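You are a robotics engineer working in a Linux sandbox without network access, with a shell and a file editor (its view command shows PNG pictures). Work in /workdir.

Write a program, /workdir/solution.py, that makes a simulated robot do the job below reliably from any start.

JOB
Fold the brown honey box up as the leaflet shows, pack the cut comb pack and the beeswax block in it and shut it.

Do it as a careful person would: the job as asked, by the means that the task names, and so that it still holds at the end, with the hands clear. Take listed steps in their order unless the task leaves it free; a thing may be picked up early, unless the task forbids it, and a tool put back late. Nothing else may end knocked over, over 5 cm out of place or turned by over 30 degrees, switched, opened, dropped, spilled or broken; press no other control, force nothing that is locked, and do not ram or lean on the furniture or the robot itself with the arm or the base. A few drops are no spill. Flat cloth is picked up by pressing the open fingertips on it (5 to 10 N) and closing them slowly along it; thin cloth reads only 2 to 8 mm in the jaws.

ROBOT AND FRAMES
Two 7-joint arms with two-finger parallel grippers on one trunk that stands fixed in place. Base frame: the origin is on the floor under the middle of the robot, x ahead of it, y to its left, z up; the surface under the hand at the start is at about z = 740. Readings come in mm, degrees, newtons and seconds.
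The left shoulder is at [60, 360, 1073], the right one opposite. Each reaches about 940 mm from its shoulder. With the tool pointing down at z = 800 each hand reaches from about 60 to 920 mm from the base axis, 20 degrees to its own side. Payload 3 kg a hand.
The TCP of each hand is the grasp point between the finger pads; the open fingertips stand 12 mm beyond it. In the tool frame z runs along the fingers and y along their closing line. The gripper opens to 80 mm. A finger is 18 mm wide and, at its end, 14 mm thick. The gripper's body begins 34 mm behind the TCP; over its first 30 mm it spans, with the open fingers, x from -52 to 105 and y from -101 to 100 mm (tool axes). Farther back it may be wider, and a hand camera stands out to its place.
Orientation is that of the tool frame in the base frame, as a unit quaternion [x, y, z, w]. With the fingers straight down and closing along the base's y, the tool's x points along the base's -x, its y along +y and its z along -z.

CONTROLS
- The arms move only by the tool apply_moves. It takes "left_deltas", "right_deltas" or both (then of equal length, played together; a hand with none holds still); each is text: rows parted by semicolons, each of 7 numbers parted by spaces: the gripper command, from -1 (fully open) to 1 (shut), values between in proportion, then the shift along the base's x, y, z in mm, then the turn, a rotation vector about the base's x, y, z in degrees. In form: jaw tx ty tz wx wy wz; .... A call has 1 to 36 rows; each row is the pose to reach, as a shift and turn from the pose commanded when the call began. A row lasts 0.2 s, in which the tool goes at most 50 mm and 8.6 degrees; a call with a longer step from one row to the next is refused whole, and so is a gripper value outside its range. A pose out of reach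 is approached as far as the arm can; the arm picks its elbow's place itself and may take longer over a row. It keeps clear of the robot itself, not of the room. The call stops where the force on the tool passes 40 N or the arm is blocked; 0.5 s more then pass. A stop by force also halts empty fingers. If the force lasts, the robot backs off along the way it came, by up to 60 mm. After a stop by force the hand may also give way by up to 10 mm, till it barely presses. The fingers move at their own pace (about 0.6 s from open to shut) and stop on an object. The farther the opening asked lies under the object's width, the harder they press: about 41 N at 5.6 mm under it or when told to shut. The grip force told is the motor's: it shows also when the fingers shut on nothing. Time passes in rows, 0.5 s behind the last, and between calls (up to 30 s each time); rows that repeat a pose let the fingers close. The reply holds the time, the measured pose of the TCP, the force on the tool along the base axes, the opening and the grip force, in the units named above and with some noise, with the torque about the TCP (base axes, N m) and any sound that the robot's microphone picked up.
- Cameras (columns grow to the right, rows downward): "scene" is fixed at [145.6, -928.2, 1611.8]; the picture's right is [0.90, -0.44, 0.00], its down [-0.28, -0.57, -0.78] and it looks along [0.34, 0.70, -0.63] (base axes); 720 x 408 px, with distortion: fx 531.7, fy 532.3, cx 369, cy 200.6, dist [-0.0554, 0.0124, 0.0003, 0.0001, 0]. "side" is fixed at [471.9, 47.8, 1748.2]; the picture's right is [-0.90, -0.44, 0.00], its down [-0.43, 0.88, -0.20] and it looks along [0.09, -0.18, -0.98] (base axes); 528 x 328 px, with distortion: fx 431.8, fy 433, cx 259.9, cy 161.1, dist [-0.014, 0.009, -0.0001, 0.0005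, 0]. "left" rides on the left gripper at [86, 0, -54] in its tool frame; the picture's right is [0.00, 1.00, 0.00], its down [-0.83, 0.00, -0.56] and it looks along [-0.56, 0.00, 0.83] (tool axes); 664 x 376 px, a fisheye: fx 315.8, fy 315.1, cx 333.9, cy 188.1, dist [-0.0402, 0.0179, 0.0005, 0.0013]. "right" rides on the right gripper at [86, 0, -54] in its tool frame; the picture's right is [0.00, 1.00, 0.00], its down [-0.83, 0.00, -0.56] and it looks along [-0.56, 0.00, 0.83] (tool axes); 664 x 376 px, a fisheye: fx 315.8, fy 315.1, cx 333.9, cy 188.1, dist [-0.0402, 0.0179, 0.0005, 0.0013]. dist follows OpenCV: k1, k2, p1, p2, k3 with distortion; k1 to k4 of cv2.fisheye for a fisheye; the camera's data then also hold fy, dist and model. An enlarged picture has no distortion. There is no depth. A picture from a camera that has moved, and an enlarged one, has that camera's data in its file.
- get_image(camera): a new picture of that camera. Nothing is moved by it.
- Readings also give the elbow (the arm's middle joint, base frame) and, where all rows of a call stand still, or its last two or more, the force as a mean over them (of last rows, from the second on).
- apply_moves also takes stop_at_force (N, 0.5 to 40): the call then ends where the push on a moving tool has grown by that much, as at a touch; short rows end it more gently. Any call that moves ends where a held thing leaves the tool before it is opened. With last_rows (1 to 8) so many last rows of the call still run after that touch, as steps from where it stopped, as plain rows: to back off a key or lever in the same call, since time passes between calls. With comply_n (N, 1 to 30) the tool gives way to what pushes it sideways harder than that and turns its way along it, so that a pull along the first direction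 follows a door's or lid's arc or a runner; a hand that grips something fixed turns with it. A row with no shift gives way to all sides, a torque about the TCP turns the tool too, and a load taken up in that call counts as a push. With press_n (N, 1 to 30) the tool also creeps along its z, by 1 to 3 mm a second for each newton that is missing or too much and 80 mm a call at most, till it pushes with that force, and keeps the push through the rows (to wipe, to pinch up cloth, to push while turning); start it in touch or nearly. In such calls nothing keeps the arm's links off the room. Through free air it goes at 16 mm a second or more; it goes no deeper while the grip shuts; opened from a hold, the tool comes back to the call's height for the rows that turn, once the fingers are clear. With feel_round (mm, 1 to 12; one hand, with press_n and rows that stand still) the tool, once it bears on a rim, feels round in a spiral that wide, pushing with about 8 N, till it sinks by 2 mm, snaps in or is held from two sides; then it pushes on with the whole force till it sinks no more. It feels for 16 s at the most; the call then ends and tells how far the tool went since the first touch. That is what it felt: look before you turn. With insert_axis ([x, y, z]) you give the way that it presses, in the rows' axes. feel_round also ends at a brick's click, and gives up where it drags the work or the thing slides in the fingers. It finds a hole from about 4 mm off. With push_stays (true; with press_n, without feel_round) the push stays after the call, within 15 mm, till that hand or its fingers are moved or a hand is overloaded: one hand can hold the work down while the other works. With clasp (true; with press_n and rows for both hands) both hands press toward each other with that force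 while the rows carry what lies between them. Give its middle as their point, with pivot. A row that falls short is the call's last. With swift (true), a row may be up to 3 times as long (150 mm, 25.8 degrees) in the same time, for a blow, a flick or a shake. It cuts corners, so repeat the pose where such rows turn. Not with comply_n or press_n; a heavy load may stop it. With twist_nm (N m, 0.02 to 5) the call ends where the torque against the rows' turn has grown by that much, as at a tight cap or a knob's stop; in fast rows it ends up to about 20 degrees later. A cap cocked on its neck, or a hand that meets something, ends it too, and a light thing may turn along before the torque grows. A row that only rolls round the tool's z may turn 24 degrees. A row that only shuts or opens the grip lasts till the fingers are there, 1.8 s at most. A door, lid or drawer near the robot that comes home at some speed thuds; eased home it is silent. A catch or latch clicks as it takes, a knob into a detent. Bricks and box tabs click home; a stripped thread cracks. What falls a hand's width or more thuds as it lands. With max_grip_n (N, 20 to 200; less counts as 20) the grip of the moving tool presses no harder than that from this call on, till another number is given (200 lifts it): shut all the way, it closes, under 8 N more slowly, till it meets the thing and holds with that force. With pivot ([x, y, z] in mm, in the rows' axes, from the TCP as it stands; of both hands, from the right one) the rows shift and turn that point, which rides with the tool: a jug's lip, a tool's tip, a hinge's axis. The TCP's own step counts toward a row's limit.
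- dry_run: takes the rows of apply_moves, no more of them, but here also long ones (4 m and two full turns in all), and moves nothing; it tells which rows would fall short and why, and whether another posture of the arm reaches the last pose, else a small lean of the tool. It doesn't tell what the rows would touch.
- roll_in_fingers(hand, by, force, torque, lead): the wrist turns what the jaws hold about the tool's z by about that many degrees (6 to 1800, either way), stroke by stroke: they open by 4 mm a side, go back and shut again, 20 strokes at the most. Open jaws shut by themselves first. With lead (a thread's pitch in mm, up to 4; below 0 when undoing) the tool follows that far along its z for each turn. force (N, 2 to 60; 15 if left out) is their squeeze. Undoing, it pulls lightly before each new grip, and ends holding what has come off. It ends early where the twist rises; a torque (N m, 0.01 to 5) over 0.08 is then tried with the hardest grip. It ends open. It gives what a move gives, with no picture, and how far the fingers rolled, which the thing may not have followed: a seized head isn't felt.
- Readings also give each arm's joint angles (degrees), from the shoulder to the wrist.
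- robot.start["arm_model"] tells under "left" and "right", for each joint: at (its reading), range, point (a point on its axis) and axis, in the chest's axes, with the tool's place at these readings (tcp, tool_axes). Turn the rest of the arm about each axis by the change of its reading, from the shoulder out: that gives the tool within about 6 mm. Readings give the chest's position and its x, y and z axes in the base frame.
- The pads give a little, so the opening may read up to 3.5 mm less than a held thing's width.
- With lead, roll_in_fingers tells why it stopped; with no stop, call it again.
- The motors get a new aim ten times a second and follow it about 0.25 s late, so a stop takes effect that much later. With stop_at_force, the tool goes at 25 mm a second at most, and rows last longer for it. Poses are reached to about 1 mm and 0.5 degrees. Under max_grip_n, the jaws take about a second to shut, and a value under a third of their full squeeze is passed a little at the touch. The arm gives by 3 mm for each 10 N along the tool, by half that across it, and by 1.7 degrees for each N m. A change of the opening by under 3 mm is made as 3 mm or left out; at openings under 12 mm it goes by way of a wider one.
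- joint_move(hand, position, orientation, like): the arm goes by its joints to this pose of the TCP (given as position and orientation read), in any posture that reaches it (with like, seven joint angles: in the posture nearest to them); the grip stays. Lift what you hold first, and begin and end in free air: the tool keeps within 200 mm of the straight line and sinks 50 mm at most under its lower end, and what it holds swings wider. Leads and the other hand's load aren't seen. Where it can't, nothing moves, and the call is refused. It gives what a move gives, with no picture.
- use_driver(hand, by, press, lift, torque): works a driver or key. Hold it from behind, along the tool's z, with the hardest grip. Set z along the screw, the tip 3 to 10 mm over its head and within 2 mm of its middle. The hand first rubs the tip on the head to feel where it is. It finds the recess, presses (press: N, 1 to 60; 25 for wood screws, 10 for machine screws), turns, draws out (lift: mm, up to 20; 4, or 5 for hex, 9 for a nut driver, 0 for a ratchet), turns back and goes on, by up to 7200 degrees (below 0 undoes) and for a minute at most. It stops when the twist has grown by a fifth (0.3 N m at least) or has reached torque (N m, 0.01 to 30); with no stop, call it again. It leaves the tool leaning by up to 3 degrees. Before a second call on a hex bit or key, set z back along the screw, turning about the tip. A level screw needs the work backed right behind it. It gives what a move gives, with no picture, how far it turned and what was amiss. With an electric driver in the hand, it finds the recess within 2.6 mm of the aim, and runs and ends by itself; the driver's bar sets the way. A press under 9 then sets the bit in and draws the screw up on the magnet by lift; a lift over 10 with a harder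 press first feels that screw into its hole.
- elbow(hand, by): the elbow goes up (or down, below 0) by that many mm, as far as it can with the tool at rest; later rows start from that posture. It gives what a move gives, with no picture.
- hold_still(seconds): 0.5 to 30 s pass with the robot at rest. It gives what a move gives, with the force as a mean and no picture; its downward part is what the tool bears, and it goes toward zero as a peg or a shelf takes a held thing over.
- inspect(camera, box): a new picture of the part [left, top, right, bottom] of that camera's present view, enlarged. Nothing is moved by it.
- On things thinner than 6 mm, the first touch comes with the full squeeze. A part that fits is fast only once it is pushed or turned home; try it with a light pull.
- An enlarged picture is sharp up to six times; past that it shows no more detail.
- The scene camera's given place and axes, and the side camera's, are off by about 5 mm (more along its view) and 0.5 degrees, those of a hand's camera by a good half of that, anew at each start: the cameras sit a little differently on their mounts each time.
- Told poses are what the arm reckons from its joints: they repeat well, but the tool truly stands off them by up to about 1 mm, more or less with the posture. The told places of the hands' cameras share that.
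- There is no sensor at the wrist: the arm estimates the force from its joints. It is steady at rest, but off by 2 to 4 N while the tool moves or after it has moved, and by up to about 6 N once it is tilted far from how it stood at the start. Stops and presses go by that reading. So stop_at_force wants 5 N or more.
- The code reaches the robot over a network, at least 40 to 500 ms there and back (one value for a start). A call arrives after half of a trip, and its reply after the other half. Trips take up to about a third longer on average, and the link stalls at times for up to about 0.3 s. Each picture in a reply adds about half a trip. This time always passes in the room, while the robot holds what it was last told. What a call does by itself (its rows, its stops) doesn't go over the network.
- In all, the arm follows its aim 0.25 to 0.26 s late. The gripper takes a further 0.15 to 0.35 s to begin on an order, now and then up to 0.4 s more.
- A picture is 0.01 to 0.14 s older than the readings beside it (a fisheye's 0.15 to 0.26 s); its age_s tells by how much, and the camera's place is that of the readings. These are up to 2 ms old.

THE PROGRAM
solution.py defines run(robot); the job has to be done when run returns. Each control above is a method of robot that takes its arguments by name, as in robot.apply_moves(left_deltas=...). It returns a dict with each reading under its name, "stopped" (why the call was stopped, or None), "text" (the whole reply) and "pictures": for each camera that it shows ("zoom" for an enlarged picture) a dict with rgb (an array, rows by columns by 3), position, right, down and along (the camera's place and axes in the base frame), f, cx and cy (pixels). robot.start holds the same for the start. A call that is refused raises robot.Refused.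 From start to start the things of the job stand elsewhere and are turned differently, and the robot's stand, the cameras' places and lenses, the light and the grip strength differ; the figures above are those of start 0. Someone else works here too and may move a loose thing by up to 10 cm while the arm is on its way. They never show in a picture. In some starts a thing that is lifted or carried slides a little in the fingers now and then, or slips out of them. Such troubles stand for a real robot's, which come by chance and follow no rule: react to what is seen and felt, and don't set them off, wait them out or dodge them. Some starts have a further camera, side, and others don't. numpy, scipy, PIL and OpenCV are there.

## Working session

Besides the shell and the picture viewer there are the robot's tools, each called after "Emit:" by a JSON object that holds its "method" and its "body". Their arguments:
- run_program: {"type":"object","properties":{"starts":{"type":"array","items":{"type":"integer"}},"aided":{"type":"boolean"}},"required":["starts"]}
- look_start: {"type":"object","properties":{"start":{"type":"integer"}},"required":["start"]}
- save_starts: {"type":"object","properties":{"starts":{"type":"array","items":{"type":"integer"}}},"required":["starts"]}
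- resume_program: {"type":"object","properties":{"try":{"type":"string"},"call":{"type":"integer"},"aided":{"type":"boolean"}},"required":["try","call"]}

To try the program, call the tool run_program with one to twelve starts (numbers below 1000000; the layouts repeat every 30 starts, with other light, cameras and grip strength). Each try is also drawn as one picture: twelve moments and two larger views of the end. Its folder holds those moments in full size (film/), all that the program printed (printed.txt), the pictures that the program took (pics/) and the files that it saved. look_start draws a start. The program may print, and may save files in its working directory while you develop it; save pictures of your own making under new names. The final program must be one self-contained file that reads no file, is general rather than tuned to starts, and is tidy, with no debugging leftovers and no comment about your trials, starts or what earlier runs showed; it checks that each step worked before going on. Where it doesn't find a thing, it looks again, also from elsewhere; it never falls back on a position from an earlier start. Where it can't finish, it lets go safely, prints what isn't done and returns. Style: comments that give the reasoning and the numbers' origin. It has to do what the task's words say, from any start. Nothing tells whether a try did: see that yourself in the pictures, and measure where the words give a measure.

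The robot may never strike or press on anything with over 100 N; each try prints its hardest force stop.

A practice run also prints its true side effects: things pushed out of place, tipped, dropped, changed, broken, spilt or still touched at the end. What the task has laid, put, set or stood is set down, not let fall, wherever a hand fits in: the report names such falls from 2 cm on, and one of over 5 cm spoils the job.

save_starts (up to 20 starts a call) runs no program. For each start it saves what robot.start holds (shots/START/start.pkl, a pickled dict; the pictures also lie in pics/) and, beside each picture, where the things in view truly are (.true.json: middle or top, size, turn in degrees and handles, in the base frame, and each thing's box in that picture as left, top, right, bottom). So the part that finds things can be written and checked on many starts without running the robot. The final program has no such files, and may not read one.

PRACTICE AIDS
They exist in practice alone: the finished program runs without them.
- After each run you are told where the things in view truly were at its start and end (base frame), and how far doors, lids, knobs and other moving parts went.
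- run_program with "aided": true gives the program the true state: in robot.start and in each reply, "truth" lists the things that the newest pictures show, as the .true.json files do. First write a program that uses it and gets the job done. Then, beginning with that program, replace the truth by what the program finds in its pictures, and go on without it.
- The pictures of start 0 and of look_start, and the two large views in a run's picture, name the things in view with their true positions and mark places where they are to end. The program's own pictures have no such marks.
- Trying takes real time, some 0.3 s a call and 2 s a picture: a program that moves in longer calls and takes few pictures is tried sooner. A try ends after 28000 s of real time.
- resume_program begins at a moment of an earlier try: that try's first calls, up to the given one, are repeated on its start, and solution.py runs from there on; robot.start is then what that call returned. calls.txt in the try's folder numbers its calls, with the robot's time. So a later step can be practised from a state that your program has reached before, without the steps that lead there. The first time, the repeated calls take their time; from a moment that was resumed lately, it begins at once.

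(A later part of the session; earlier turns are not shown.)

```bash
cd /workdir; ls; cat mk.sh; wc -l *.py exp/*.py tools/*.py
```

```text
exp
lib.py
mk.sh
pics
runs
shots
solution.py
st1.py
st2.py
st3.py
start0
tools
view
resume 028_start5 call 162 = tray locked
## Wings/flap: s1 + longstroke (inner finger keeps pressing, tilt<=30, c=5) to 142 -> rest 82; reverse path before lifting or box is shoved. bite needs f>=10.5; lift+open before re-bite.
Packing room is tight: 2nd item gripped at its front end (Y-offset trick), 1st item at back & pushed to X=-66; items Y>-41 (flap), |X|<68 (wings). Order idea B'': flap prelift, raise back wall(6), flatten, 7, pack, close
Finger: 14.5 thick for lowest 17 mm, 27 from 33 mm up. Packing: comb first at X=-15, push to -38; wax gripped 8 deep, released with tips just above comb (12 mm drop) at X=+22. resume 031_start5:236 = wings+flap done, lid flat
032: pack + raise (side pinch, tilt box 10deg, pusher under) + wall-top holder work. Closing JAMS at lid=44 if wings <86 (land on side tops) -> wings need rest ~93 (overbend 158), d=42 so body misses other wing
#!/bin/bash
cat lib.py "$@" > solution.py
  132 lib.py
  384 solution.py
  102 st1.py
   49 st2.py
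   94 st3.py
   16 exp/e1.py
   12 exp/e10.py
    9 exp/e11.py
   24 exp/e12.py
    8 exp/e13.py
    3 exp/e14.py
    3 exp/e15.py
   13 exp/e16.py
    7 exp/e17.py
    3 exp/e18.py
   19 exp/e2.py
   21 exp/e3.py
   23 exp/e4.py
   35 exp/e5.py
   24 exp/e6.py
   33 exp/e7.py
   20 exp/e8.py
   10 exp/e9.py
   13 tools/fing.py
   20 tools/geom.py
   12 tools/mont.py
   23 tools/rect.py
   11 tools/summ.py
 1123 total
```

```bash
cd /workdir; cat lib.py st1.py
```

```text
import numpy as np, cv2, pickle
from scipy.spatial.transform import Rotation as Rot, Slerp
np.set_printoptions(precision=1, suppress=True, linewidth=160)
HANDS=('left','right')
def unit(v):
    v=np.asarray(v,float); return v/np.linalg.norm(v)
def rot(axis,deg): return Rot.from_rotvec(unit(axis)*np.radians(deg)).as_matrix()
def frame(z,x):
    z=unit(z); x=np.asarray(x,float); x=unit(x-z*(x@z)); return np.column_stack([x,np.cross(z,x),z])
DOWN=frame([0,0,-1],[-1,0,0])
class Bot:
    def __init__(s,robot):
        s.r=robot; s.last=robot.start; s.cmd={}; s.jaw={}; s.truth={}; s.n=0
        for h in HANDS:
            s.cmd[h]=s.pose(h); g=s.last[h+'_finger_gap']; s.jaw[h]=1.0 if g<1 else 1-g/40
        s.note(robot.start)
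    def note(s,r):
        if 'left_position' in r or 'right_position' in r: s.last={**s.last,**r}
        t=r.get('truth')
        if t:
            t=t['things'] if isinstance(t,dict) else t
            s.fresh=set()
            for x in t:
                k=x['name'].replace('brown honey box ',''); s.truth[k]=x; s.fresh.add(k)
        return r
    def pose(s,h): return np.array(s.last[h+'_position'],float),Rot.from_quat(s.last[h+'_orientation']).as_matrix()
    def force(s,h): return np.array(s.last[h+'_force'],float)
    def gap(s,h): return s.last[h+'_finger_gap']
    def text(s,h,rows):
        p0,R0=s.cmd[h]
        return '; '.join('%.3f '%j+' '.join('%.2f'%v for v in np.r_[p-p0,np.degrees(Rot.from_matrix(R@R0.T).as_rotvec())]) for p,R,j in rows)
    def play(s,rows,**kw):
        n=len(next(iter(rows.values())))
        for i in range(0,n,36):
            part={h:rows[h][i:i+36] for h in rows}
            r=s.note(s.r.apply_moves(**{h+'_deltas':s.text(h,part[h]) for h in part},**kw)); s.n+=1
            for h in part:
                s.cmd[h]=part[h][-1][:2]; s.jaw[h]=part[h][-1][2]
                if 'press_n' in kw or 'comply_n' in kw: s.cmd[h]=s.pose(h)
            if r['stopped']:
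                for h in HANDS: s.cmd[h]=s.pose(h)
            s.log(part,r)
            if r['stopped']:
                'asked' in r['stopped'] or print('  STOP',r['stopped'][11:30]); break
        return r
    def log(s,part,r):
        import traceback
        st=[f for f in traceback.extract_stack() if f.filename.endswith('solution.py') and f.name not in('log','play','go','go2','<lambda>')][-1]
        t=s.truth.get('brown honey box'); out='%6.1f %s:%d '%(r['time_s'],st.name,st.lineno)
        if t:
            B=truebox(s); out+='box %.0f %.0f %.0f y%.1f t%.0f '%(*t['centre'],B.yaw,t['tilt'])
            for h in part:
                p,R=s.pose(h); g=s.gap(h); a=B.loc(p+R@[0,-g/2,12.3]); c=B.loc(p+R@[0,g/2,12.3]); F=B.R.T@s.force(h)
                out+='%s(%.1f %.1f %.1f)(%.1f %.1f %.1f) g%.1f f%.1f F(%.0f %.0f %.0f) e%.0f '%(h[0].upper(),*a,*c,g,s.last[h+'_finger_force'],*F,np.linalg.norm(p-part[h][-1][0]))
            ch={k:round(v['now']) for k,v in s.truth.items() if 'now' in v}; old=getattr(s,'old',{}); s.old=ch
            out+=' '.join('%s=%d'%(''.join(w[0] for w in k.split()),v) for k,v in ch.items() if old.get(k,0)!=v)
        if r['stopped']: out+=' STOP '+r['stopped'][:80]
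        for l in r['text'].split('\n'):
            if 'sound' in l or 'click' in l: out+=' '+l[:80]
        open('log.txt','a').write(out+'\n')
    def rows(s,paths,mm=40,deg=8):
        # paths: hand -> list of (p,R[,jaw]); all lists equally long
        cur={h:(*s.cmd[h],s.jaw[h]) for h in paths}; out={h:[] for h in paths}
        for k in range(len(next(iter(paths.values())))):
            nx={}
            for h in paths:
                w=paths[h][k]; 
                if w is None: w=cur[h]
                nx[h]=(np.asarray(w[0],float),w[1],w[2] if len(w)>2 else cur[h][2])
            n=max(1,*[int(np.ceil(max(np.linalg.norm(nx[h][0]-cur[h][0])/mm,np.degrees(Rot.from_matrix(nx[h][1]@cur[h][1].T).magnitude())/deg)-1e-6)) for h in paths])
            for h in paths:
                w=Rot.from_matrix(nx[h][1]@cur[h][1].T).as_rotvec()
                for i in range(1,n+1):
                    t=i/n; out[h].append((cur[h][0]*(1-t)+nx[h][0]*t,Rot.from_rotvec(w*t).as_matrix()@cur[h][1],nx[h][2]))
            cur=nx
        return out
    def go(s,h,*path,mm=40,deg=8,**kw): return s.play(s.rows({h:list(path)},mm,deg),**kw)
    def go2(s,L,R,mm=40,deg=8,**kw): return s.play(s.rows({'left':L,'right':R},mm,deg),**kw)
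    def pic(s,c): return s.note(s.r.get_image(camera=c))['pictures'][c]
    def zoom(s,c,box): return s.note(s.r.inspect(camera=c,box=[int(v) for v in box]))['pictures']['zoom']
    def angles(s): return {k:round(v['now'],1) for k,v in s.truth.items() if 'now' in v and k in s.fresh}
def project(pic,P):
    P=np.asarray(P,float); d=P-pic['position']
    x,y,z=d@np.array(pic['right']),d@np.array(pic['down']),d@np.array(pic['along'])
    k=pic.get('dist'); 
    if pic.get('model')=='fisheye':
        r=np.hypot(x,y)+1e-9; t=np.arctan2(r,z); td=t*(1+k[0]*t**2+k[1]*t**4+k[2]*t**6+k[3]*t**8); a,b=x/r*td,y/r*td
    else:
        a,b=x/z,y/z
        if k is not None:
            r2=a*a+b*b; g=1+k[0]*r2+k[1]*r2**2+k[4]*r2**3
            a,b=a*g+2*k[2]*a*b+k[3]*(r2+2*a*a),b*g+k[2]*(r2+2*b*b)+2*k[3]*a*b
    return np.stack([pic['cx']+pic['f']*a,pic['cy']+pic.get('fy',pic['f'])*b],-1)
def zoom_at(b,cam,P,half):
    pic=b.r.start['pictures'][cam] if cam in('scene','side') and cam in b.r.start['pictures'] else b.pic(cam)
    u,v=project(pic,P); H,W=pic['rgb'].shape[:2]
    w=half*pic['f']/np.linalg.norm(np.asarray(P)-pic['position']); h=w*H/W
    return b.zoom(cam,[max(0,u-w),max(0,v-h),min(W,u+w),min(H,v+h)])
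class Box:
    def __init__(s,c,yaw):
        s.c=np.array([c[0],c[1],740.0]); s.yaw=yaw; s.R=rot([0,0,1],yaw)
    def p(s,*q): return s.c+s.R@np.array(q if len(q)==3 else q[0],float)
    def d(s,*q): return s.R@np.array(q if len(q)==3 else q[0],float)
    def loc(s,P): return s.R.T@(np.asarray(P,float)-s.c)
    def hand(s,az,lean=0,roll=0):
        # camera towards azimuth az (box frame); lean>0 tips the wrist towards the camera's side
        x=np.array([np.cos(np.radians(az)),np.sin(np.radians(az)),0]); R=frame([0,0,-1],x)
        return s.R@R@rot([0,1,0],-lean)@rot([1,0,0],roll)
def truebox(b):
    t=b.truth['brown honey box']; c=np.array(t['centre'],float); yaw=t['yaw']
    l=b.truth.get('lid'); w=b.truth.get('back wall')
    if l and w and 'lid' in b.fresh and abs(l['now'])<3 and abs(w['now'])<3:
        d=np.array(l['centre'])-c; y2=np.degrees(np.arctan2(-d[0],d[1])); yaw+=np.clip((y2-yaw+180)%360-180,-.5,.5)
    return Box(c,yaw)
def at(P,R,q): return np.asarray(P,float)-R@np.asarray(q,float)
def rep(b,tag,B=None):
    t=b.truth['brown honey box']
    print(tag,'t',b.last['time_s'],'FL',b.force('left'),'FR',b.force('right'),'box',t['centre'],t['yaw'],t['tilt'],{k:v for k,v in b.angles().items() if abs(v)>0.25})
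def J(g): return float(np.clip(1-g/40,-1,1))
UP=np.array([0,0,1.0]); TIP=12.3
def cs(a): return np.cos(np.radians(a)),np.sin(np.radians(a))
class Curl:
    """H: hinge point on the table, u: outward, cam: camera direction (along the hinge)"""
    def __init__(s,H,u,cam,L): s.H,s.u,s.L=H,u,L; s.R0=frame(-UP,cam); s.ax=np.cross(u,UP)
    def pose(s,phi,g,d,z,gc=None):
        Q=rot(s.ax,phi); P=s.H-d*s.u+z*UP
        return P+Q@((14+g/2)*s.u+TIP*UP),Q@s.R0,J(g if gc is None else gc)
    def solve(s,th,c,d,phimax=90):
        from scipy.optimize import brentq
        phi=min(phimax,brentq(lambda f:s.L*cs(th-f)[1]-d*cs(f)[1]-c,-20,60))
        g=s.L*cs(th-phi)[0]+d*cs(phi)[0]-14+1.5*cs(th-phi)[1]
        return phi,g
HOME={'left':([430,330,980],frame(-UP,[0,1,0])),'right':([430,-330,980],frame(-UP,[0,-1,0]))}
SG={'left':1,'right':-1}
def yawed(az): c,s_=cs(az); return frame(-UP,[c,s_,0])
def wrap(a,m=360): return (a+m/2)%m-m/2
def tb(b):
    t=b.truth['brown honey box']; return t
def carry(b,h,name,to):
    for k in range(3):
        t=b.truth[name]; c=np.array(t['centre'],float); out=90*SG[h]
        az=out+wrap(t['yaw']-out+SG[h]*-30,180)+SG[h]*30; R=yawed(az); z=740+t['size'][2]-11+TIP
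        p=np.r_[c[:2],z]; b.go(h,(np.r_[c[:2],900],R,-1),(p+50*UP,R)); b.pic('side')
        if np.linalg.norm(b.truth[name]['centre']-c)>3: print('moved'); continue
        b.go(h,(p,R),mm=10); b.go(h,(p,R,1),max_grip_n=20); print(name,'gap',b.gap(h))
        if b.gap(h)>30: break
        b.go(h,(p+100*UP,R,-1))
    R2=yawed(out); q=np.r_[to,z]
    b.go(h,(p+90*UP,R),(q+90*UP,R2),(q+6*UP,R2)); b.go(h,(q,R2),mm=1.5); b.go(h,(q,R2,-1),max_grip_n=200); b.go(h,(q+150*UP,R2),HOME[h])
def hover(b,h,B,X,Y,z=12,g=80):
    return (B.p(X,Y,z+TIP),B.hand(90*SG[h]),J(g))
def press(b,h,B,X,Y,n=22,g=80):
    b.go(h,hover(b,h,B,X,Y,6,g)); b.go(h,hover(b,h,B,X,Y,2.5-n/3.3,g),mm=1.3)
def ang(b,*names): return ' '.join('%s %.0f'%(k,b.truth[k]['now']) for k in names if k in b.truth)
def boxat(b,B): t=tb(b); return '[box %s yaw %.0f tilt %.0f]'%(B.loc(t['centre']),t['yaw'],t['tilt'])
def roll_of(b,h,C): return np.degrees(np.arcsin(abs((b.pose(h)[1][:,1])@C.u)*0+(b.pose(h)[1][:,1]@UP)*np.sign(b.pose(h)[1][:,1]@C.u)))
def bite(b,h,C,d,th0,Z=-8):
    """returns jaw ask, true d and roll"""
    g=C.L*cs(th0)[0]+1.5*cs(th0)[1]+d-14; G0=min(80,g+8); D=d+(G0-g)/2
    f0=-np.degrees(1.45/G0) if th0<1 else -0.5
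    z=max(22,b.cmd[h][0][2]-740-TIP); b.go(h,(np.r_[b.cmd[h][0][:2],740+TIP+z],b.cmd[h][1]),C.pose(f0,G0,D,z)); b.go(h,C.pose(f0,G0,D,7)); b.go(h,C.pose(f0,G0,D,0.3),mm=1.2)
    for k in range(3):
        ask=g-6-4*k; b.go(h,C.pose(f0,G0,D,0.3,ask))
        if b.last[h+'_finger_force']>2.5: break
    b.go(h,C.pose(f0,G0,D,Z,ask),mm=2); ask=min(ask-3.1,b.gap(h)-5.5); b.go(h,C.pose(f0,G0,D,Z,ask)); f1=b.last[h+'_finger_force']
    g1=b.gap(h); d1=d+g1-g; mid=C.H+(G0/2+14-D)*C.u; C.H=mid-(g1/2+14-d1)*C.u
    print('bite f %.0f dg %.1f k%d'%(f1,g1-g,k),end=' ')
    return ask,d1,f0,g1
def sink(f,Z=-8): return Z-1.5*min(1,max(f,0)/6)
def stroke1(b,h,C,d,name,top=17):
    ask,d1,f0,g1=bite(b,h,C,d,0)
    b.go(h,*[C.pose(f,g1,d1,sink(f),ask) for f in np.linspace(f0,top,13)[1:]])
    f2=b.last[h+'_finger_force']; a=ang(b,name)
    b.go(h,*[C.pose(f,g1,d1,sink(f),ask) for f in np.linspace(top,5,5)[1:]],C.pose(5,g1,d1,-2,ask),C.pose(5,g1,d1,7,ask))
    print('s1 f %.0f'%f2,a,'->',ang(b,name),'Herr %.1f'%((b.truth[name]['pivot']-C.H)@C.u))
    return f2>1.5
def stroke2(b,h,C,d,th0,th1,name,phi=31):
    ask,d1,f0,g1=bite(b,h,C,d,th0)
    c=C.L*cs(th0)[1]-1; ths=np.linspace(th0,th1,int((th1-th0)/3)+2); S=[C.solve(th,c,d1,phi) for th in ths]
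    b.go(h,*[C.pose(f,g,d1,sink(f)+np.interp(t,[30,60],[0,2.5]),min(ask,g-5.5)) for (f,g),t in zip(S,ths)])
    f2=b.last[h+'_finger_force']; a=ang(b,name); g2=b.gap(h); e='%.1f'%((b.truth[name]['pivot']-C.H)@C.u)
    b.note(b.r.hold_still(seconds=3))
    p,R=b.cmd[h]; b.go(h,(p+10*UP,R),(p+20*UP,R),mm=3)
    print('s2 f %.1f g %.1f'%(f2,g2-S[-1][1]),a,'->',ang(b,name), 'Herr',e,'%.1f'%((b.truth[name]['pivot']-C.H)@C.u))
    return f2
def clamp(b,h,C,name):
    P=lambda z,j=-1:(C.H+2*C.u+(z+TIP)*UP,C.R0,j)
    b.go(h,(b.cmd[h][0]+5*UP+10*C.u,b.cmd[h][1],-1),P(30),P(9),deg=6); b.go(h,P(3.8),mm=1.5)
    b.go(h,P(3.8,1),P(3.8,1),max_grip_n=20); print('clamp %.1f'%b.gap(h),ang(b,name),b.force(h))
    assert b.gap(h)<6
def curl_up(b,h,C,d,name,d0=28):
    b.go(h,C.pose(0,70,d0,60))
    for k in range(3):
        if stroke1(b,h,C,d0,name): break
    stroke2(b,h,C,d,8,68,name); clamp(b,h,C,name)
def overbend(b,h,C,name,B,over=142,wait=5,r=35,g=80):
    def P(th,dz=0):
        c_,s_=cs(th); tip=C.H+(r*c_+1.5*s_)*C.u+(1.5+r*s_-1.5*c_+dz)*UP
        return (tip-g/2*C.u+TIP*UP,C.R0,J(g))
    Q=lambda x,z:(C.H+(x-g/2)*C.u+(z+TIP)*UP,C.R0,J(g))
    p,R=b.cmd[h]; b.go(h,(p,R,-1),max_grip_n=200); b.go(h,Q(40,12),Q(28,20),Q(15,29),Q(2,r),mm=5)
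    b.go(h,*[P(th) for th in np.linspace(92,over,16)],deg=4); a=ang(b,name); F=b.force(h); b.note(b.r.hold_still(seconds=wait))
    b.go(h,*[P(th) for th in np.linspace(over,92,6)],Q(20,r),Q(20,70),mm=8); print('over',a,F,'->',ang(b,name),boxat(b,B))
def sideC(B,sx,cam=-1,Y=0): return Curl(B.p(sx*76.5,Y,0),B.d(sx,0,0),B.d(0,cam,0),43)
def sname(sx): return ('right' if sx>0 else 'left')+' side'
def shift(b,B,G,sx,cam=-1,Y=0):
    h='right'; turn=wrap(G.yaw-B.yaw); p=b.cmd[h][0]; B=Box(p-B.d(sx*76.5,Y,0),B.yaw)
    path=[]
    for t in np.linspace(0,1,int(abs(turn)/5+np.linalg.norm(G.c-B.c)/25)+2)[1:]:
        M=Box(B.c*(1-t)+G.c*t,B.yaw+t*turn); path.append((M.p(sx*76.5,Y,4.5+TIP),M.hand(90*cam)))
    b.go(h,*path); print('moved',b.force(h),boxat(b,G))
def ear(b,h,B,sx,sy,over=145,wait=4,fine=False):
    name=('right' if sx>0 else 'left')+(' back ear' if sy>0 else ' front ear')
    R=B.hand(90*SG[h]); z=16; L=56 if sy<0 else 49
    def P(x,y,zz=z): return (B.p(sx*x,sy*y,zz+TIP),R,1)
    def A(th):
        c,s_=cs(th); hx=np.interp(th,[0,90,150],[82,80,83]); r=np.interp(th,[0,60,90,90.1,120],[L-14,L-12,L-12,L-28,L-16])
        return P(hx-r*s_+1.5*c+(20 if th<=90 else -20),58.3+r*c+1.5*s_+9.5)
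    y0=58.3+L-14+9.5
    b.go(h,P(116,y0,62),P(116,y0),mm=25)
    path=[A(t) for t in (0,15,30,45,60,75,90,90.1,105,120,(120+over)/2,over)]
    if fine:
        for w in path: b.go(h,w,mm=5)
    else: b.go(h,*path,mm=5)
    a=ang(b,name,name.split()[0]+' side')
    b.note(b.r.hold_still(seconds=wait))
    p=b.cmd[h][0]; q=p+B.d(-sx*22,sy*6,0)
    b.go(h,(q,R),(q+46*UP,R),mm=10); print('ear',a,'->',ang(b,name,name.split()[0]+' side'),boxat(b,B))
G=Box([460,-45],0)
def setup(b):
    b.go2([(*HOME['left'],-1)],[(*HOME['right'],-1)]); b.pic('side')
    carry(b,'left','cut comb pack',[420,450]); carry(b,'right','beeswax block',[420,-450])
    b.pic('side'); B=truebox(b); C=sideC(B,1); curl_up(b,'right',C,44,'right side'); b.go('right',(b.cmd['right'][0]+60*UP,C.R0,-1))
    shift(b,truebox(b),G,1)
```

```bash
cd /workdir; cat st2.py st3.py; cat exp/e11.py exp/e16.py exp/e17.py exp/e18.py
```

```text
def stroke(b,h,C,d,th1,names,phi=31,hold=3):
    b.go(h,C.pose(0,70,d,70))
    ask,d1,f0,g1=bite(b,h,C,d,0); k=g1-ask
    ths=np.linspace(0,th1,int(th1/2.5)+2)[1:]; S=[C.solve(th,0,d1,phi) for th in ths]
    b.go(h,*[C.pose(f+f0*max(0,1-f/5),g,d1,sink(f)+np.interp(t,[30,60],[0,2.5]),ask if g-5.5>ask-2 and t<25 else min(ask,g-5.5)) for (f,g),t in zip(S,ths)])
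    f2=b.last[h+'_finger_force']; a=ang(b,*names); g2=b.gap(h)
    b.note(b.r.hold_still(seconds=hold))
    p,R=b.cmd[h]; b.go(h,(p+10*UP,R),(p+20*UP,R),mm=3); b.go(h,(p+30*UP+12*C.u,R,-1),(p+70*UP+15*C.u,C.R0))
    print('st f %.1f g %.1f'%(f2,g2-S[-1][1]),a,'->',ang(b,*names))
    return f2>1.5
FW=('front wall','wall top','inner wall')
def prelift(b):
    B=truebox(b); C=Curl(B.p(0,-108,0),B.d(0,-1,0),B.d(-1,0,0),45)
    stroke(b,'right',C,38,58,FW); print(boxat(b,B))
def ears(b):
    B=truebox(b)
    press(b,'left',B,0,130,28)
    for sx in (1,-1): ear(b,'right',B,sx,-1)
    b.go('left',hover(b,'left',B,0,130,20),hover(b,'left',B,0,222,20)); press(b,'left',B,0,222,28)
    for sx in (1,-1): ear(b,'right',B,sx,1)
    b.go('left',hover(b,'left',B,0,222,70))
def pass1(b,fine=True):
    B=truebox(b)
    def P(y,z,lean,X=0):
        R=B.hand(-90,lean); return (at(B.p(X,y,z),R,[-9,0,TIP]),R,1)
    b.go('right',P(-60,90,0),P(-170,70,10),P(-170,12,14),mm=25)
    R=B.hand(90,12); H=lambda z:(at(B.p(0,42,z),R,[0,0,TIP]),R,J(50))
    b.go('left',H(80),H(12),mm=25); b.go('left',H(-4),mm=1.3)
    path=[P(-155,10,14),P(-143,16,14),P(-130,30,16),P(-112,48,20),P(-90,58,22),P(-62,63,22),P(-42,62,22),P(-28,55,20),P(-20,46,18)]
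    if fine:
        for w in path: b.go('right',w,mm=5)
    else: b.go('right',*path,mm=5)
    b.note(b.r.hold_still(seconds=6)); print('p1',ang(b,*FW))
    b.go('right',P(-35,70,20),P(-80,90,20),P(-120,100,10),mm=8); print('->',ang(b,*FW),boxat(b,B))
    b.go('left',H(80))
def pinch_pose(B,by,bz,tau,g,X=0,ask=None,az=180,lean=0):
    # b = lower edge of the inner finger's pad
    R=rot(B.d(1,0,0),tau)@B.hand(az,lean); c,s_=cs(tau)
    mid=B.p(X,by-g/2*c,bz-g/2*s_)
    return (at(mid,R,[0,0,TIP]),R,J(g if ask is None else ask))
def pass2(b,fine=True):
    B=truebox(b); P=lambda *a,**k:pinch_pose(B,*a,**k)
    b.go2([hover(b,'left',B,0,160,60)],[P(-110,130,0,40)]); press(b,'left',B,0,160,28)
    b.go('right',P(-105,66,30,40))
    path=[P(-70,68,30,40),P(-50,68,30,40),P(-35,66,30,40),P(-27,61,28,40),P(-24,51,22,40),P(-24,42,17,40),P(-25,33,13,40),P(-30,25,8,34),P(-36,19,5,28),P(-45,14,2,19),P(-52,12,0,12)]
    for w in path: b.go('right',w,mm=4)
    b.go('right',P(-53,12,0,10,ask=0),max_grip_n=30); print('pinch',b.gap('right'),ang(b,*FW))
    b.go('right',P(-43,12,0,30),max_grip_n=200); print('->',b.angles())
    b.go('right',P(-43,90,0,30)); b.go('left',hover(b,'left',B,0,160,60))
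def curlpath(C,d1,g1,ask,f0,th0,th1,phi,c0):
    W=[]
    for t in np.linspace(th0,th1,int((th1-th0)/3)+2)[1:]:
        f,g=C.solve(t,c0,d1,phi) if t<100 else (phi,C.L*cs(t-phi)[0]+d1*cs(phi)[0]-14+1.5*cs(t-phi)[1])
        k=np.interp(t,[40,90],[5.5,1.5]); f=max(f,f0)
        W.append(C.pose(f+f0*max(0,1-f/5)*(th0<1),g,d1,sink(f)+np.interp(t,[30,60],[0,2.5]),ask if g-k>ask-2 and t<25 else min(ask,g-k)))
    return W,f,g
def tippose(C,t,r,f,g):
    c,s_=cs(t); Q=rot(C.ax,f); T=C.H+(r*c+1.5*s_)*C.u+(1.5+r*s_-1.5*c)*UP
    return T+Q@(-g/2*C.u+TIP*UP),Q@C.R0,J(g)
def strokeA(b,h,C,d,th1,name):
    ask,d1,f0,g1=bite(b,h,C,d,0)
    W,f,g=curlpath(C,d1,g1,ask,f0,0,th1,30,0); b.go(h,*W); f2=b.last[h+'_finger_force']; a=ang(b,name)
    b.go(h,*[C.pose(x,g1,d1,-5,g1) for x in np.linspace(f,10,5)[1:]]); b.go(h,C.pose(10,g1,d1,8,g1),mm=3)
    print('sA f %.0f'%f2,a,'->',ang(b,name)); return f2>1
def longstroke(b,h,C,d,th0,th1,name,phi=29,hold=4,fine=False):
    ask,d1,f0,g1=bite(b,h,C,d,th0)
    W,f,g=curlpath(C,d1,g1,ask,f0,th0,122,phi,C.L*cs(th0)[1]-1); r0=d1*cs(phi)[1]+1.5
    late=[tippose(C,t,np.interp(t,[122,150],[r0,26]),np.interp(t,[122,140,175],[phi,14,4]),g-1.5) for t in np.linspace(122,th1,int((th1-122)/3)+2)[1:]]
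    W+=late
    if fine:
        for i in range(0,len(W),9): b.go(h,*W[i:i+9])
    else: b.go(h,*W)
    a=ang(b,name); b.note(b.r.hold_still(seconds=hold))
    b.go(h,*[tippose(C,t,26,6,g-1.5) for t in np.linspace(th1,80,12)[1:]]); p,R=b.cmd[h]; b.go(h,(p+30*UP,R),(p+70*UP,C.R0,-1),mm=10)
    print('ls',a,'->',ang(b,name))
def wingC(B,sx): return Curl(B.p(sx*72,172,0),B.d(sx,0,0),B.d(0,1,0),35)
def flapC(B): return Curl(B.p(0,217.5,0),B.d(0,1,0),B.d(-1,0,0),34)
def wname(sx): return ('right' if sx>0 else 'left')+' lid wing'
def fold(b,mk,name,th1,hold):
    b.go('left',mk(truebox(b)).pose(0,70,34,70))
    for k in range(3):
        if strokeA(b,'left',mk(truebox(b)),34,42,name): break
    longstroke(b,'left',mk(truebox(b)),42,b.truth[name]['now'],th1,name,hold=hold)
def pack(b,h,name,B,X,depth,zt):
    t=b.truth[name]; c=np.array(t['centre'],float); out=90*SG[h]
    az=out+wrap(t['yaw']-out,180); R=yawed(az); z=740+t['size'][2]-depth+TIP; w=t['size'][1]
    p=np.r_[c[:2],z]; b.go(h,(p+60*UP,R,-1)); b.go(h,(p,R),mm=10); b.go(h,(p,R,1),max_grip_n=20); g=b.gap(h)
    R2=B.hand(out); q=B.p(X,4,zt+TIP)
    b.go(h,(p+62*UP,R),(np.r_[q[:2],z+62],R2),mm=25); b.go(h,(q+5*UP,R2),mm=6); b.go(h,(q,R2),mm=1.5); b.go(h,(q,R2,J(g+4)),max_grip_n=200); b.go(h,(q+45*UP,R2),mm=6)
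    print(name,g,B.loc(b.truth[name]['centre']),b.truth[name]['yaw']-B.yaw,boxat(b,B))
def packall(b):
    B=truebox(b); pack(b,'left','cut comb pack',B,-15,10,13)
    P=lambda X,z:(B.p(X,4,z+TIP),B.hand(90),1)
    b.go('left',P(35,60),P(35,60),P(35,60)); b.go('left',P(35,12),mm=8); b.go('left',P(4,12),mm=3); b.go('left',P(12,14),P(12,100),mm=15)
    b.go('left',HOME['left']); b.pic('side'); print(B.loc(b.truth['cut comb pack']['centre']),b.truth['cut comb pack']['yaw']-B.yaw,boxat(b,B))
    pack(b,'right','beeswax block',B,21,8,24); b.go('right',(B.p(-76,-28,130),B.hand(-90,20),J(30)))
def sidepose(B,z=22,tilt=0):
    R=B.hand(-90,20); Q=rot(B.d(1,0,0),tilt); o=B.p(0,-63,0)
    return o+Q@(at(B.p(-76.5,-28,z),R,[0,0,TIP])-o),Q@R
def pusher(B,y,z,lean,X=0):
    R=B.hand(90,lean); return (at(B.p(X,y,z),R,[-9,0,TIP]),R,1)
def lidpath(B,psi,s=93,lean=25,L=113):
    bw=np.interp(psi,[0,20,40,60,90,120,150],[0,11,22,33,57,82,90]); c,s_=cs(psi)
    H=np.array([61.5+43.1*cs(bw)[0],1.5+43.1*cs(bw)[1]]); n=np.array([s_,-c])
    if psi<90-lean: T=H+L*np.array([c,s_])+1.5*n-18*np.array(cs(90-lean))
    else: T=H+s*np.array([c,s_])+1.5*n
    return pusher(B,*T,lean)
def raise1(b):
    B=truebox(b); p,R=sidepose(B)
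    b.go2([(*pusher(B,260,90,15)[:2],1)],[(p-50*R[:,2],R,J(30))]); b.go('right',(p,R),mm=8); b.go('right',(p,R,1))
    b.go('right',sidepose(B,22,10),mm=2,deg=1.5)
    b.go('left',pusher(B,240,16,22),pusher(B,208,18,24),mm=10)
    b.go2([lidpath(B,20)],[sidepose(B,19)],mm=2,deg=1.5)
    for psi in (30,40,50,60): b.go('left',lidpath(B,psi),mm=5)
    b.note(b.r.hold_still(seconds=3))
    b.go('left',*[lidpath(B,psi) for psi in (50,40,30,22)],mm=8); print(ang(b,'back wall','lid','lid flap'))
    b.go('right',(*sidepose(B),J(30))); b.go('right',(p-60*R[:,2],R),mm=10)
def topholder(B,z,lean=25):
    R=B.hand(-90,lean); return (at(B.p(0,-63,z),R,[0,0,TIP]),R,J(70))
def close(b):
    B=truebox(b)
    b.go('right',topholder(B,80),topholder(B,50)); b.go('right',topholder(B,40),mm=1.3)
    for psi in (40,60,75,90,105,120,135): b.go('left',lidpath(B,psi,np.interp(psi,[65,110],[93,70])),mm=6)
    b.go('right',topholder(B,60),(topholder(B,120)[0]+B.d(0,-80,0),topholder(B,0)[1]),mm=10)
    for psi in (145,155,160,165,170,175,180,183): b.go('left',lidpath(B,psi,70,np.interp(psi,[145,175],[25,10])),mm=3)
    b.note(b.r.hold_still(seconds=5)); p,R=b.cmd['left']; b.go('left',(p+10*UP,R),mm=2); b.go('left',(p+60*UP,R),mm=5); b.note(b.r.hold_still(seconds=5)); print(b.angles())

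def backwall(b):
    B=truebox(b); p,R=sidepose(B)
    b.go2([(*pusher(B,290,90,15)[:2],1)],[(p-50*R[:,2],R,J(30))]); b.go('right',(p,R),mm=8); b.go('right',(p,R,1))
    b.go('right',sidepose(B,22,10),mm=2,deg=1.5)
    b.go('left',pusher(B,275,18,22),pusher(B,240,20,24),mm=10)
    b.go2([lidpath(B,20,L=147)],[sidepose(B,20)],mm=2,deg=1.5)
    b.go('left',*[lidpath(B,psi,L=147) for psi in (30,40,50,60)],mm=6)
    for w in (pusher(B,130,112,35),pusher(B,100,85,40),pusher(B,78,62,42),pusher(B,63,54,42)): b.go('left',w,mm=5)
    b.note(b.r.hold_still(seconds=2)); print('up',ang(b,'back wall','lid','lid flap'))
    b.go('left',pusher(B,100,70,42),pusher(B,180,130,30),pusher(B,200,200,10),mm=15); print('rest',ang(b,'back wall','lid','lid flap'))
    def Q(psi,s=128):
        bw=psi*0.8; c,s_=cs(psi); T=np.array([61.5+43.1*cs(bw)[0],1.5+43.1*cs(bw)[1]])+s*np.array([c,s_])+1.5*np.array([-s_,c])
        R=B.hand(90); return (at(B.p(0,*T),R,[9,0,TIP]),R,1)
    b.go('left',pusher(B,70,215,0),Q(85))
    for psi in (70,55,40,25,12,2): b.go('left',Q(psi),mm=8)
    b.go('left',hover(b,'left',B,0,190,50,0),hover(b,'left',B,0,150,80,0),mm=8); print('flat',ang(b,'back wall','lid','lid flap'))
def run(robot):
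    b=Bot(robot); b.pic('side')
    for sx in (1,-1):
        B=truebox(b); C=sideC(B,sx); curl_up(b,'right',C,44,sname(sx))
        shift(b,B,G,sx)
        B=truebox(b); assert abs(B.yaw)<15
        b.go('left',hover(b,'left',B,0,130,40));  press(b,'left',B,0,130,28)
        overbend(b,'right',sideC(B,sx,Y=0),sname(sx),B)
        b.go('left',hover(b,'left',B,0,130,40)); b.pic('side')
def run(robot):
    b=Bot(robot); b.pic('side'); B=truebox(b); P=lambda *a,**k:pinch_pose(B,*a,**k)
    b.go('right',P(-50,17,0,13,ask=12),P(-50,17,0,13,ask=12,lean=-20),mm=3,deg=4)
    for z in (12,10,8,6):
        b.go('right',P(-50,z,0,13,ask=12,lean=-20),mm=1)
        if b.force('right')[2]>12: break
    b.go('right',P(-53.3,z,0,9.5,ask=0,lean=-20),max_grip_n=20)
    p,R=b.cmd['right']
    for k in range(1,7):
        Q=rot(B.d(0,1,0),2*k); b.go('right',(p-0.5*k*UP,Q@R),deg=1)
        if b.force('right')[2]>32: break
    b.go('right',(*b.cmd['right'],J(20)),max_grip_n=200)
    b.go('right',P(-43,25,0,30,lean=-30),P(-43,90,0,30),mm=10); print(b.angles())
def run(robot):
    b=Bot(robot); b.pic('side'); backwall(b); B=truebox(b)
    for sx in (1,-1):
        fold(b,lambda B:wingC(B,sx),wname(sx),158,4); print(boxat(b,B))
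    B=truebox(b); b.go('left',(B.p(0,190,130),B.hand(180))); fold(b,flapC,'lid flap',174,8); print(boxat(b,B))
    p,R=b.cmd['right']; b.go('right',(p,R,J(30))); b.go('right',(p-60*R[:,2],R),mm=10)
    b.go2([HOME['left']],[HOME['right']]); b.pic('side')
def run(robot):
    b=Bot(robot); b.pic('side'); packall(b); b.pic('side'); raise1(b); close(b)
    b.go2([HOME['left']],[HOME['right']]); b.pic('side'); zoom_at(b,'scene',truebox(b).p(0,0,20),200); print(b.angles())
```

```bash
cd /workdir; ls runs | tail -20; ls runs/032*; ls start0/pics; cat tools/mont.py tools/rect.py tools/summ.py tools/geom.py; ls view | tail -50
```

```text
014_start5
015_start5
016_start5
017_start5
018_start5
019_start5
020_start5
021_start5
022_start5
023_start5
024_start5
025_start5
026_start5
027_start5
028_start5
029_start5
030_start5
031_start5
032_start5
033_start5
calls.txt
film
film.png
log.txt
pics
printed.txt
solution.py
000_left.json
000_left.png
000_right.json
000_right.png
000_scene.json
000_scene.png
000_side.json
000_side.png
import sys
from PIL import Image, ImageDraw
# mont.py out cols files...
out=sys.argv[1]; cols=int(sys.argv[2]); fs=sys.argv[3:]
ims=[Image.open(f).convert('RGB') for f in fs]
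w=max(i.width for i in ims); h=max(i.height for i in ims)
rows=(len(ims)+cols-1)//cols
M=Image.new('RGB',(w*cols,h*rows))
for k,(i,f) in enumerate(zip(ims,fs)):
    ImageDraw.Draw(i).text((3,3),f.split('/')[-1],fill=(255,255,0))
    M.paste(i,((k%cols)*w,(k//cols)*h))
M.save(out)
import sys,json; sys.path.insert(0,'.')
from lib import *
from PIL import Image
def load(p):
    d=json.load(open(p+'.json')); 
    for k in('position','right','down','along'): d[k]=np.array(d[k])
    d['rgb']=np.array(Image.open(p+'.png').convert('RGB')); return d
if __name__=='__main__':
    c=np.array([481.3,-60.8,743]); yaw=np.radians(-89.7)
    ex=np.array([np.cos(yaw),np.sin(yaw),0]); ey=np.array([-np.sin(yaw),np.cos(yaw),0])
    S=4
    X,Y=np.meshgrid(np.arange(-130*S,130*S)/S,np.arange(-170*S,265*S)/S)
    P=c+X[...,None]*ex+Y[...,None]*ey
    out=np.zeros(X.shape+(3,),np.uint8)
    for n,(a,b) in {'003':(-200,-80),'004':(-80,110),'005':(110,300)}.items():
        pic=load(f'runs/004_start5/pics/{n}_zoom'); uv=project(pic,P).astype(np.float32)
        im=cv2.remap(pic['rgb'],uv[...,0],uv[...,1],cv2.INTER_CUBIC); m=(Y>=a)&(Y<b); out[m]=im[m]
    f=out.astype(float); m=((f[...,0]-f[...,1])>12).astype(np.uint8)
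    cs,_=cv2.findContours(m,cv2.RETR_LIST,cv2.CHAIN_APPROX_NONE)
    for k in cs:
        if cv2.contourArea(k)>500:
            print([(float(x/S-130),float(y/S-170)) for x,y in cv2.approxPolyDP(k,2.5,True)[:,0]])
    Image.fromarray(out.transpose(1,0,2)).save('view/rect.png')
import json,glob,pickle
for s in range(30):
    T={}
    cams=[]
    for f in sorted(glob.glob(f'shots/{s}/pics/*.true.json')):
        cams.append(f.split('_')[-1].split('.')[0])
        for t in json.load(open(f))['things']: T[t['name']]=t
    st=pickle.load(open(f'shots/{s}/start.pkl','rb'))
    print(s,cams, 'L',st['left_position'],'R',st['right_position'])
    for n,t in T.items():
        if 'size' in t: print('    ',n,t.get('centre',t.get('top')),t['size'],t['yaw'])
import json,glob,pickle,numpy as np,collections
acc=collections.defaultdict(list)
for s in range(30):
    T={}
    for f in sorted(glob.glob(f'shots/{s}/pics/*.true.json')):
        for t in json.load(open(f))['things']: T[t['name']]=t
    b=T['brown honey box']; c=np.array(b['centre'][:2]); 
    # refine the yaw from the parts on the middle line
    y=np.radians(b['yaw'])
    P=[np.array(T[n][k][:2]) for n in T if any(n.endswith(e) for e in ('box lid','lid flap','back wall','front wall','wall top','inner wall')) for k in('centre','pivot')]+[c]
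    P=np.array(P); m=P.mean(0); v=np.linalg.svd(P-m)[2][0]
    ey=np.array([-np.sin(y),np.cos(y)]); ey=v*np.sign(v@ey); ex=np.array([ey[1],-ey[0]])
    for n,t in T.items():
        if 'pivot' in t:
            for k in ('centre','pivot'):
                d=np.array(t[k][:2])-c; acc[n,k].append([d@ex,d@ey,t[k][2]])
            for h in t.get('handles',[]):
                d=np.array(h[:2])-c; acc[n,'h'].append([d@ex,d@ey,h[2]])
            d=np.array(t['axis'][:2]); acc[n,'axis'].append([d@ex,d@ey,0])
for k in sorted(acc): print(k,np.round(np.mean(acc[k],0),2),np.round(np.std(acc[k],0),2),len(acc[k]))
a.png
rect.png
scenes.png
```

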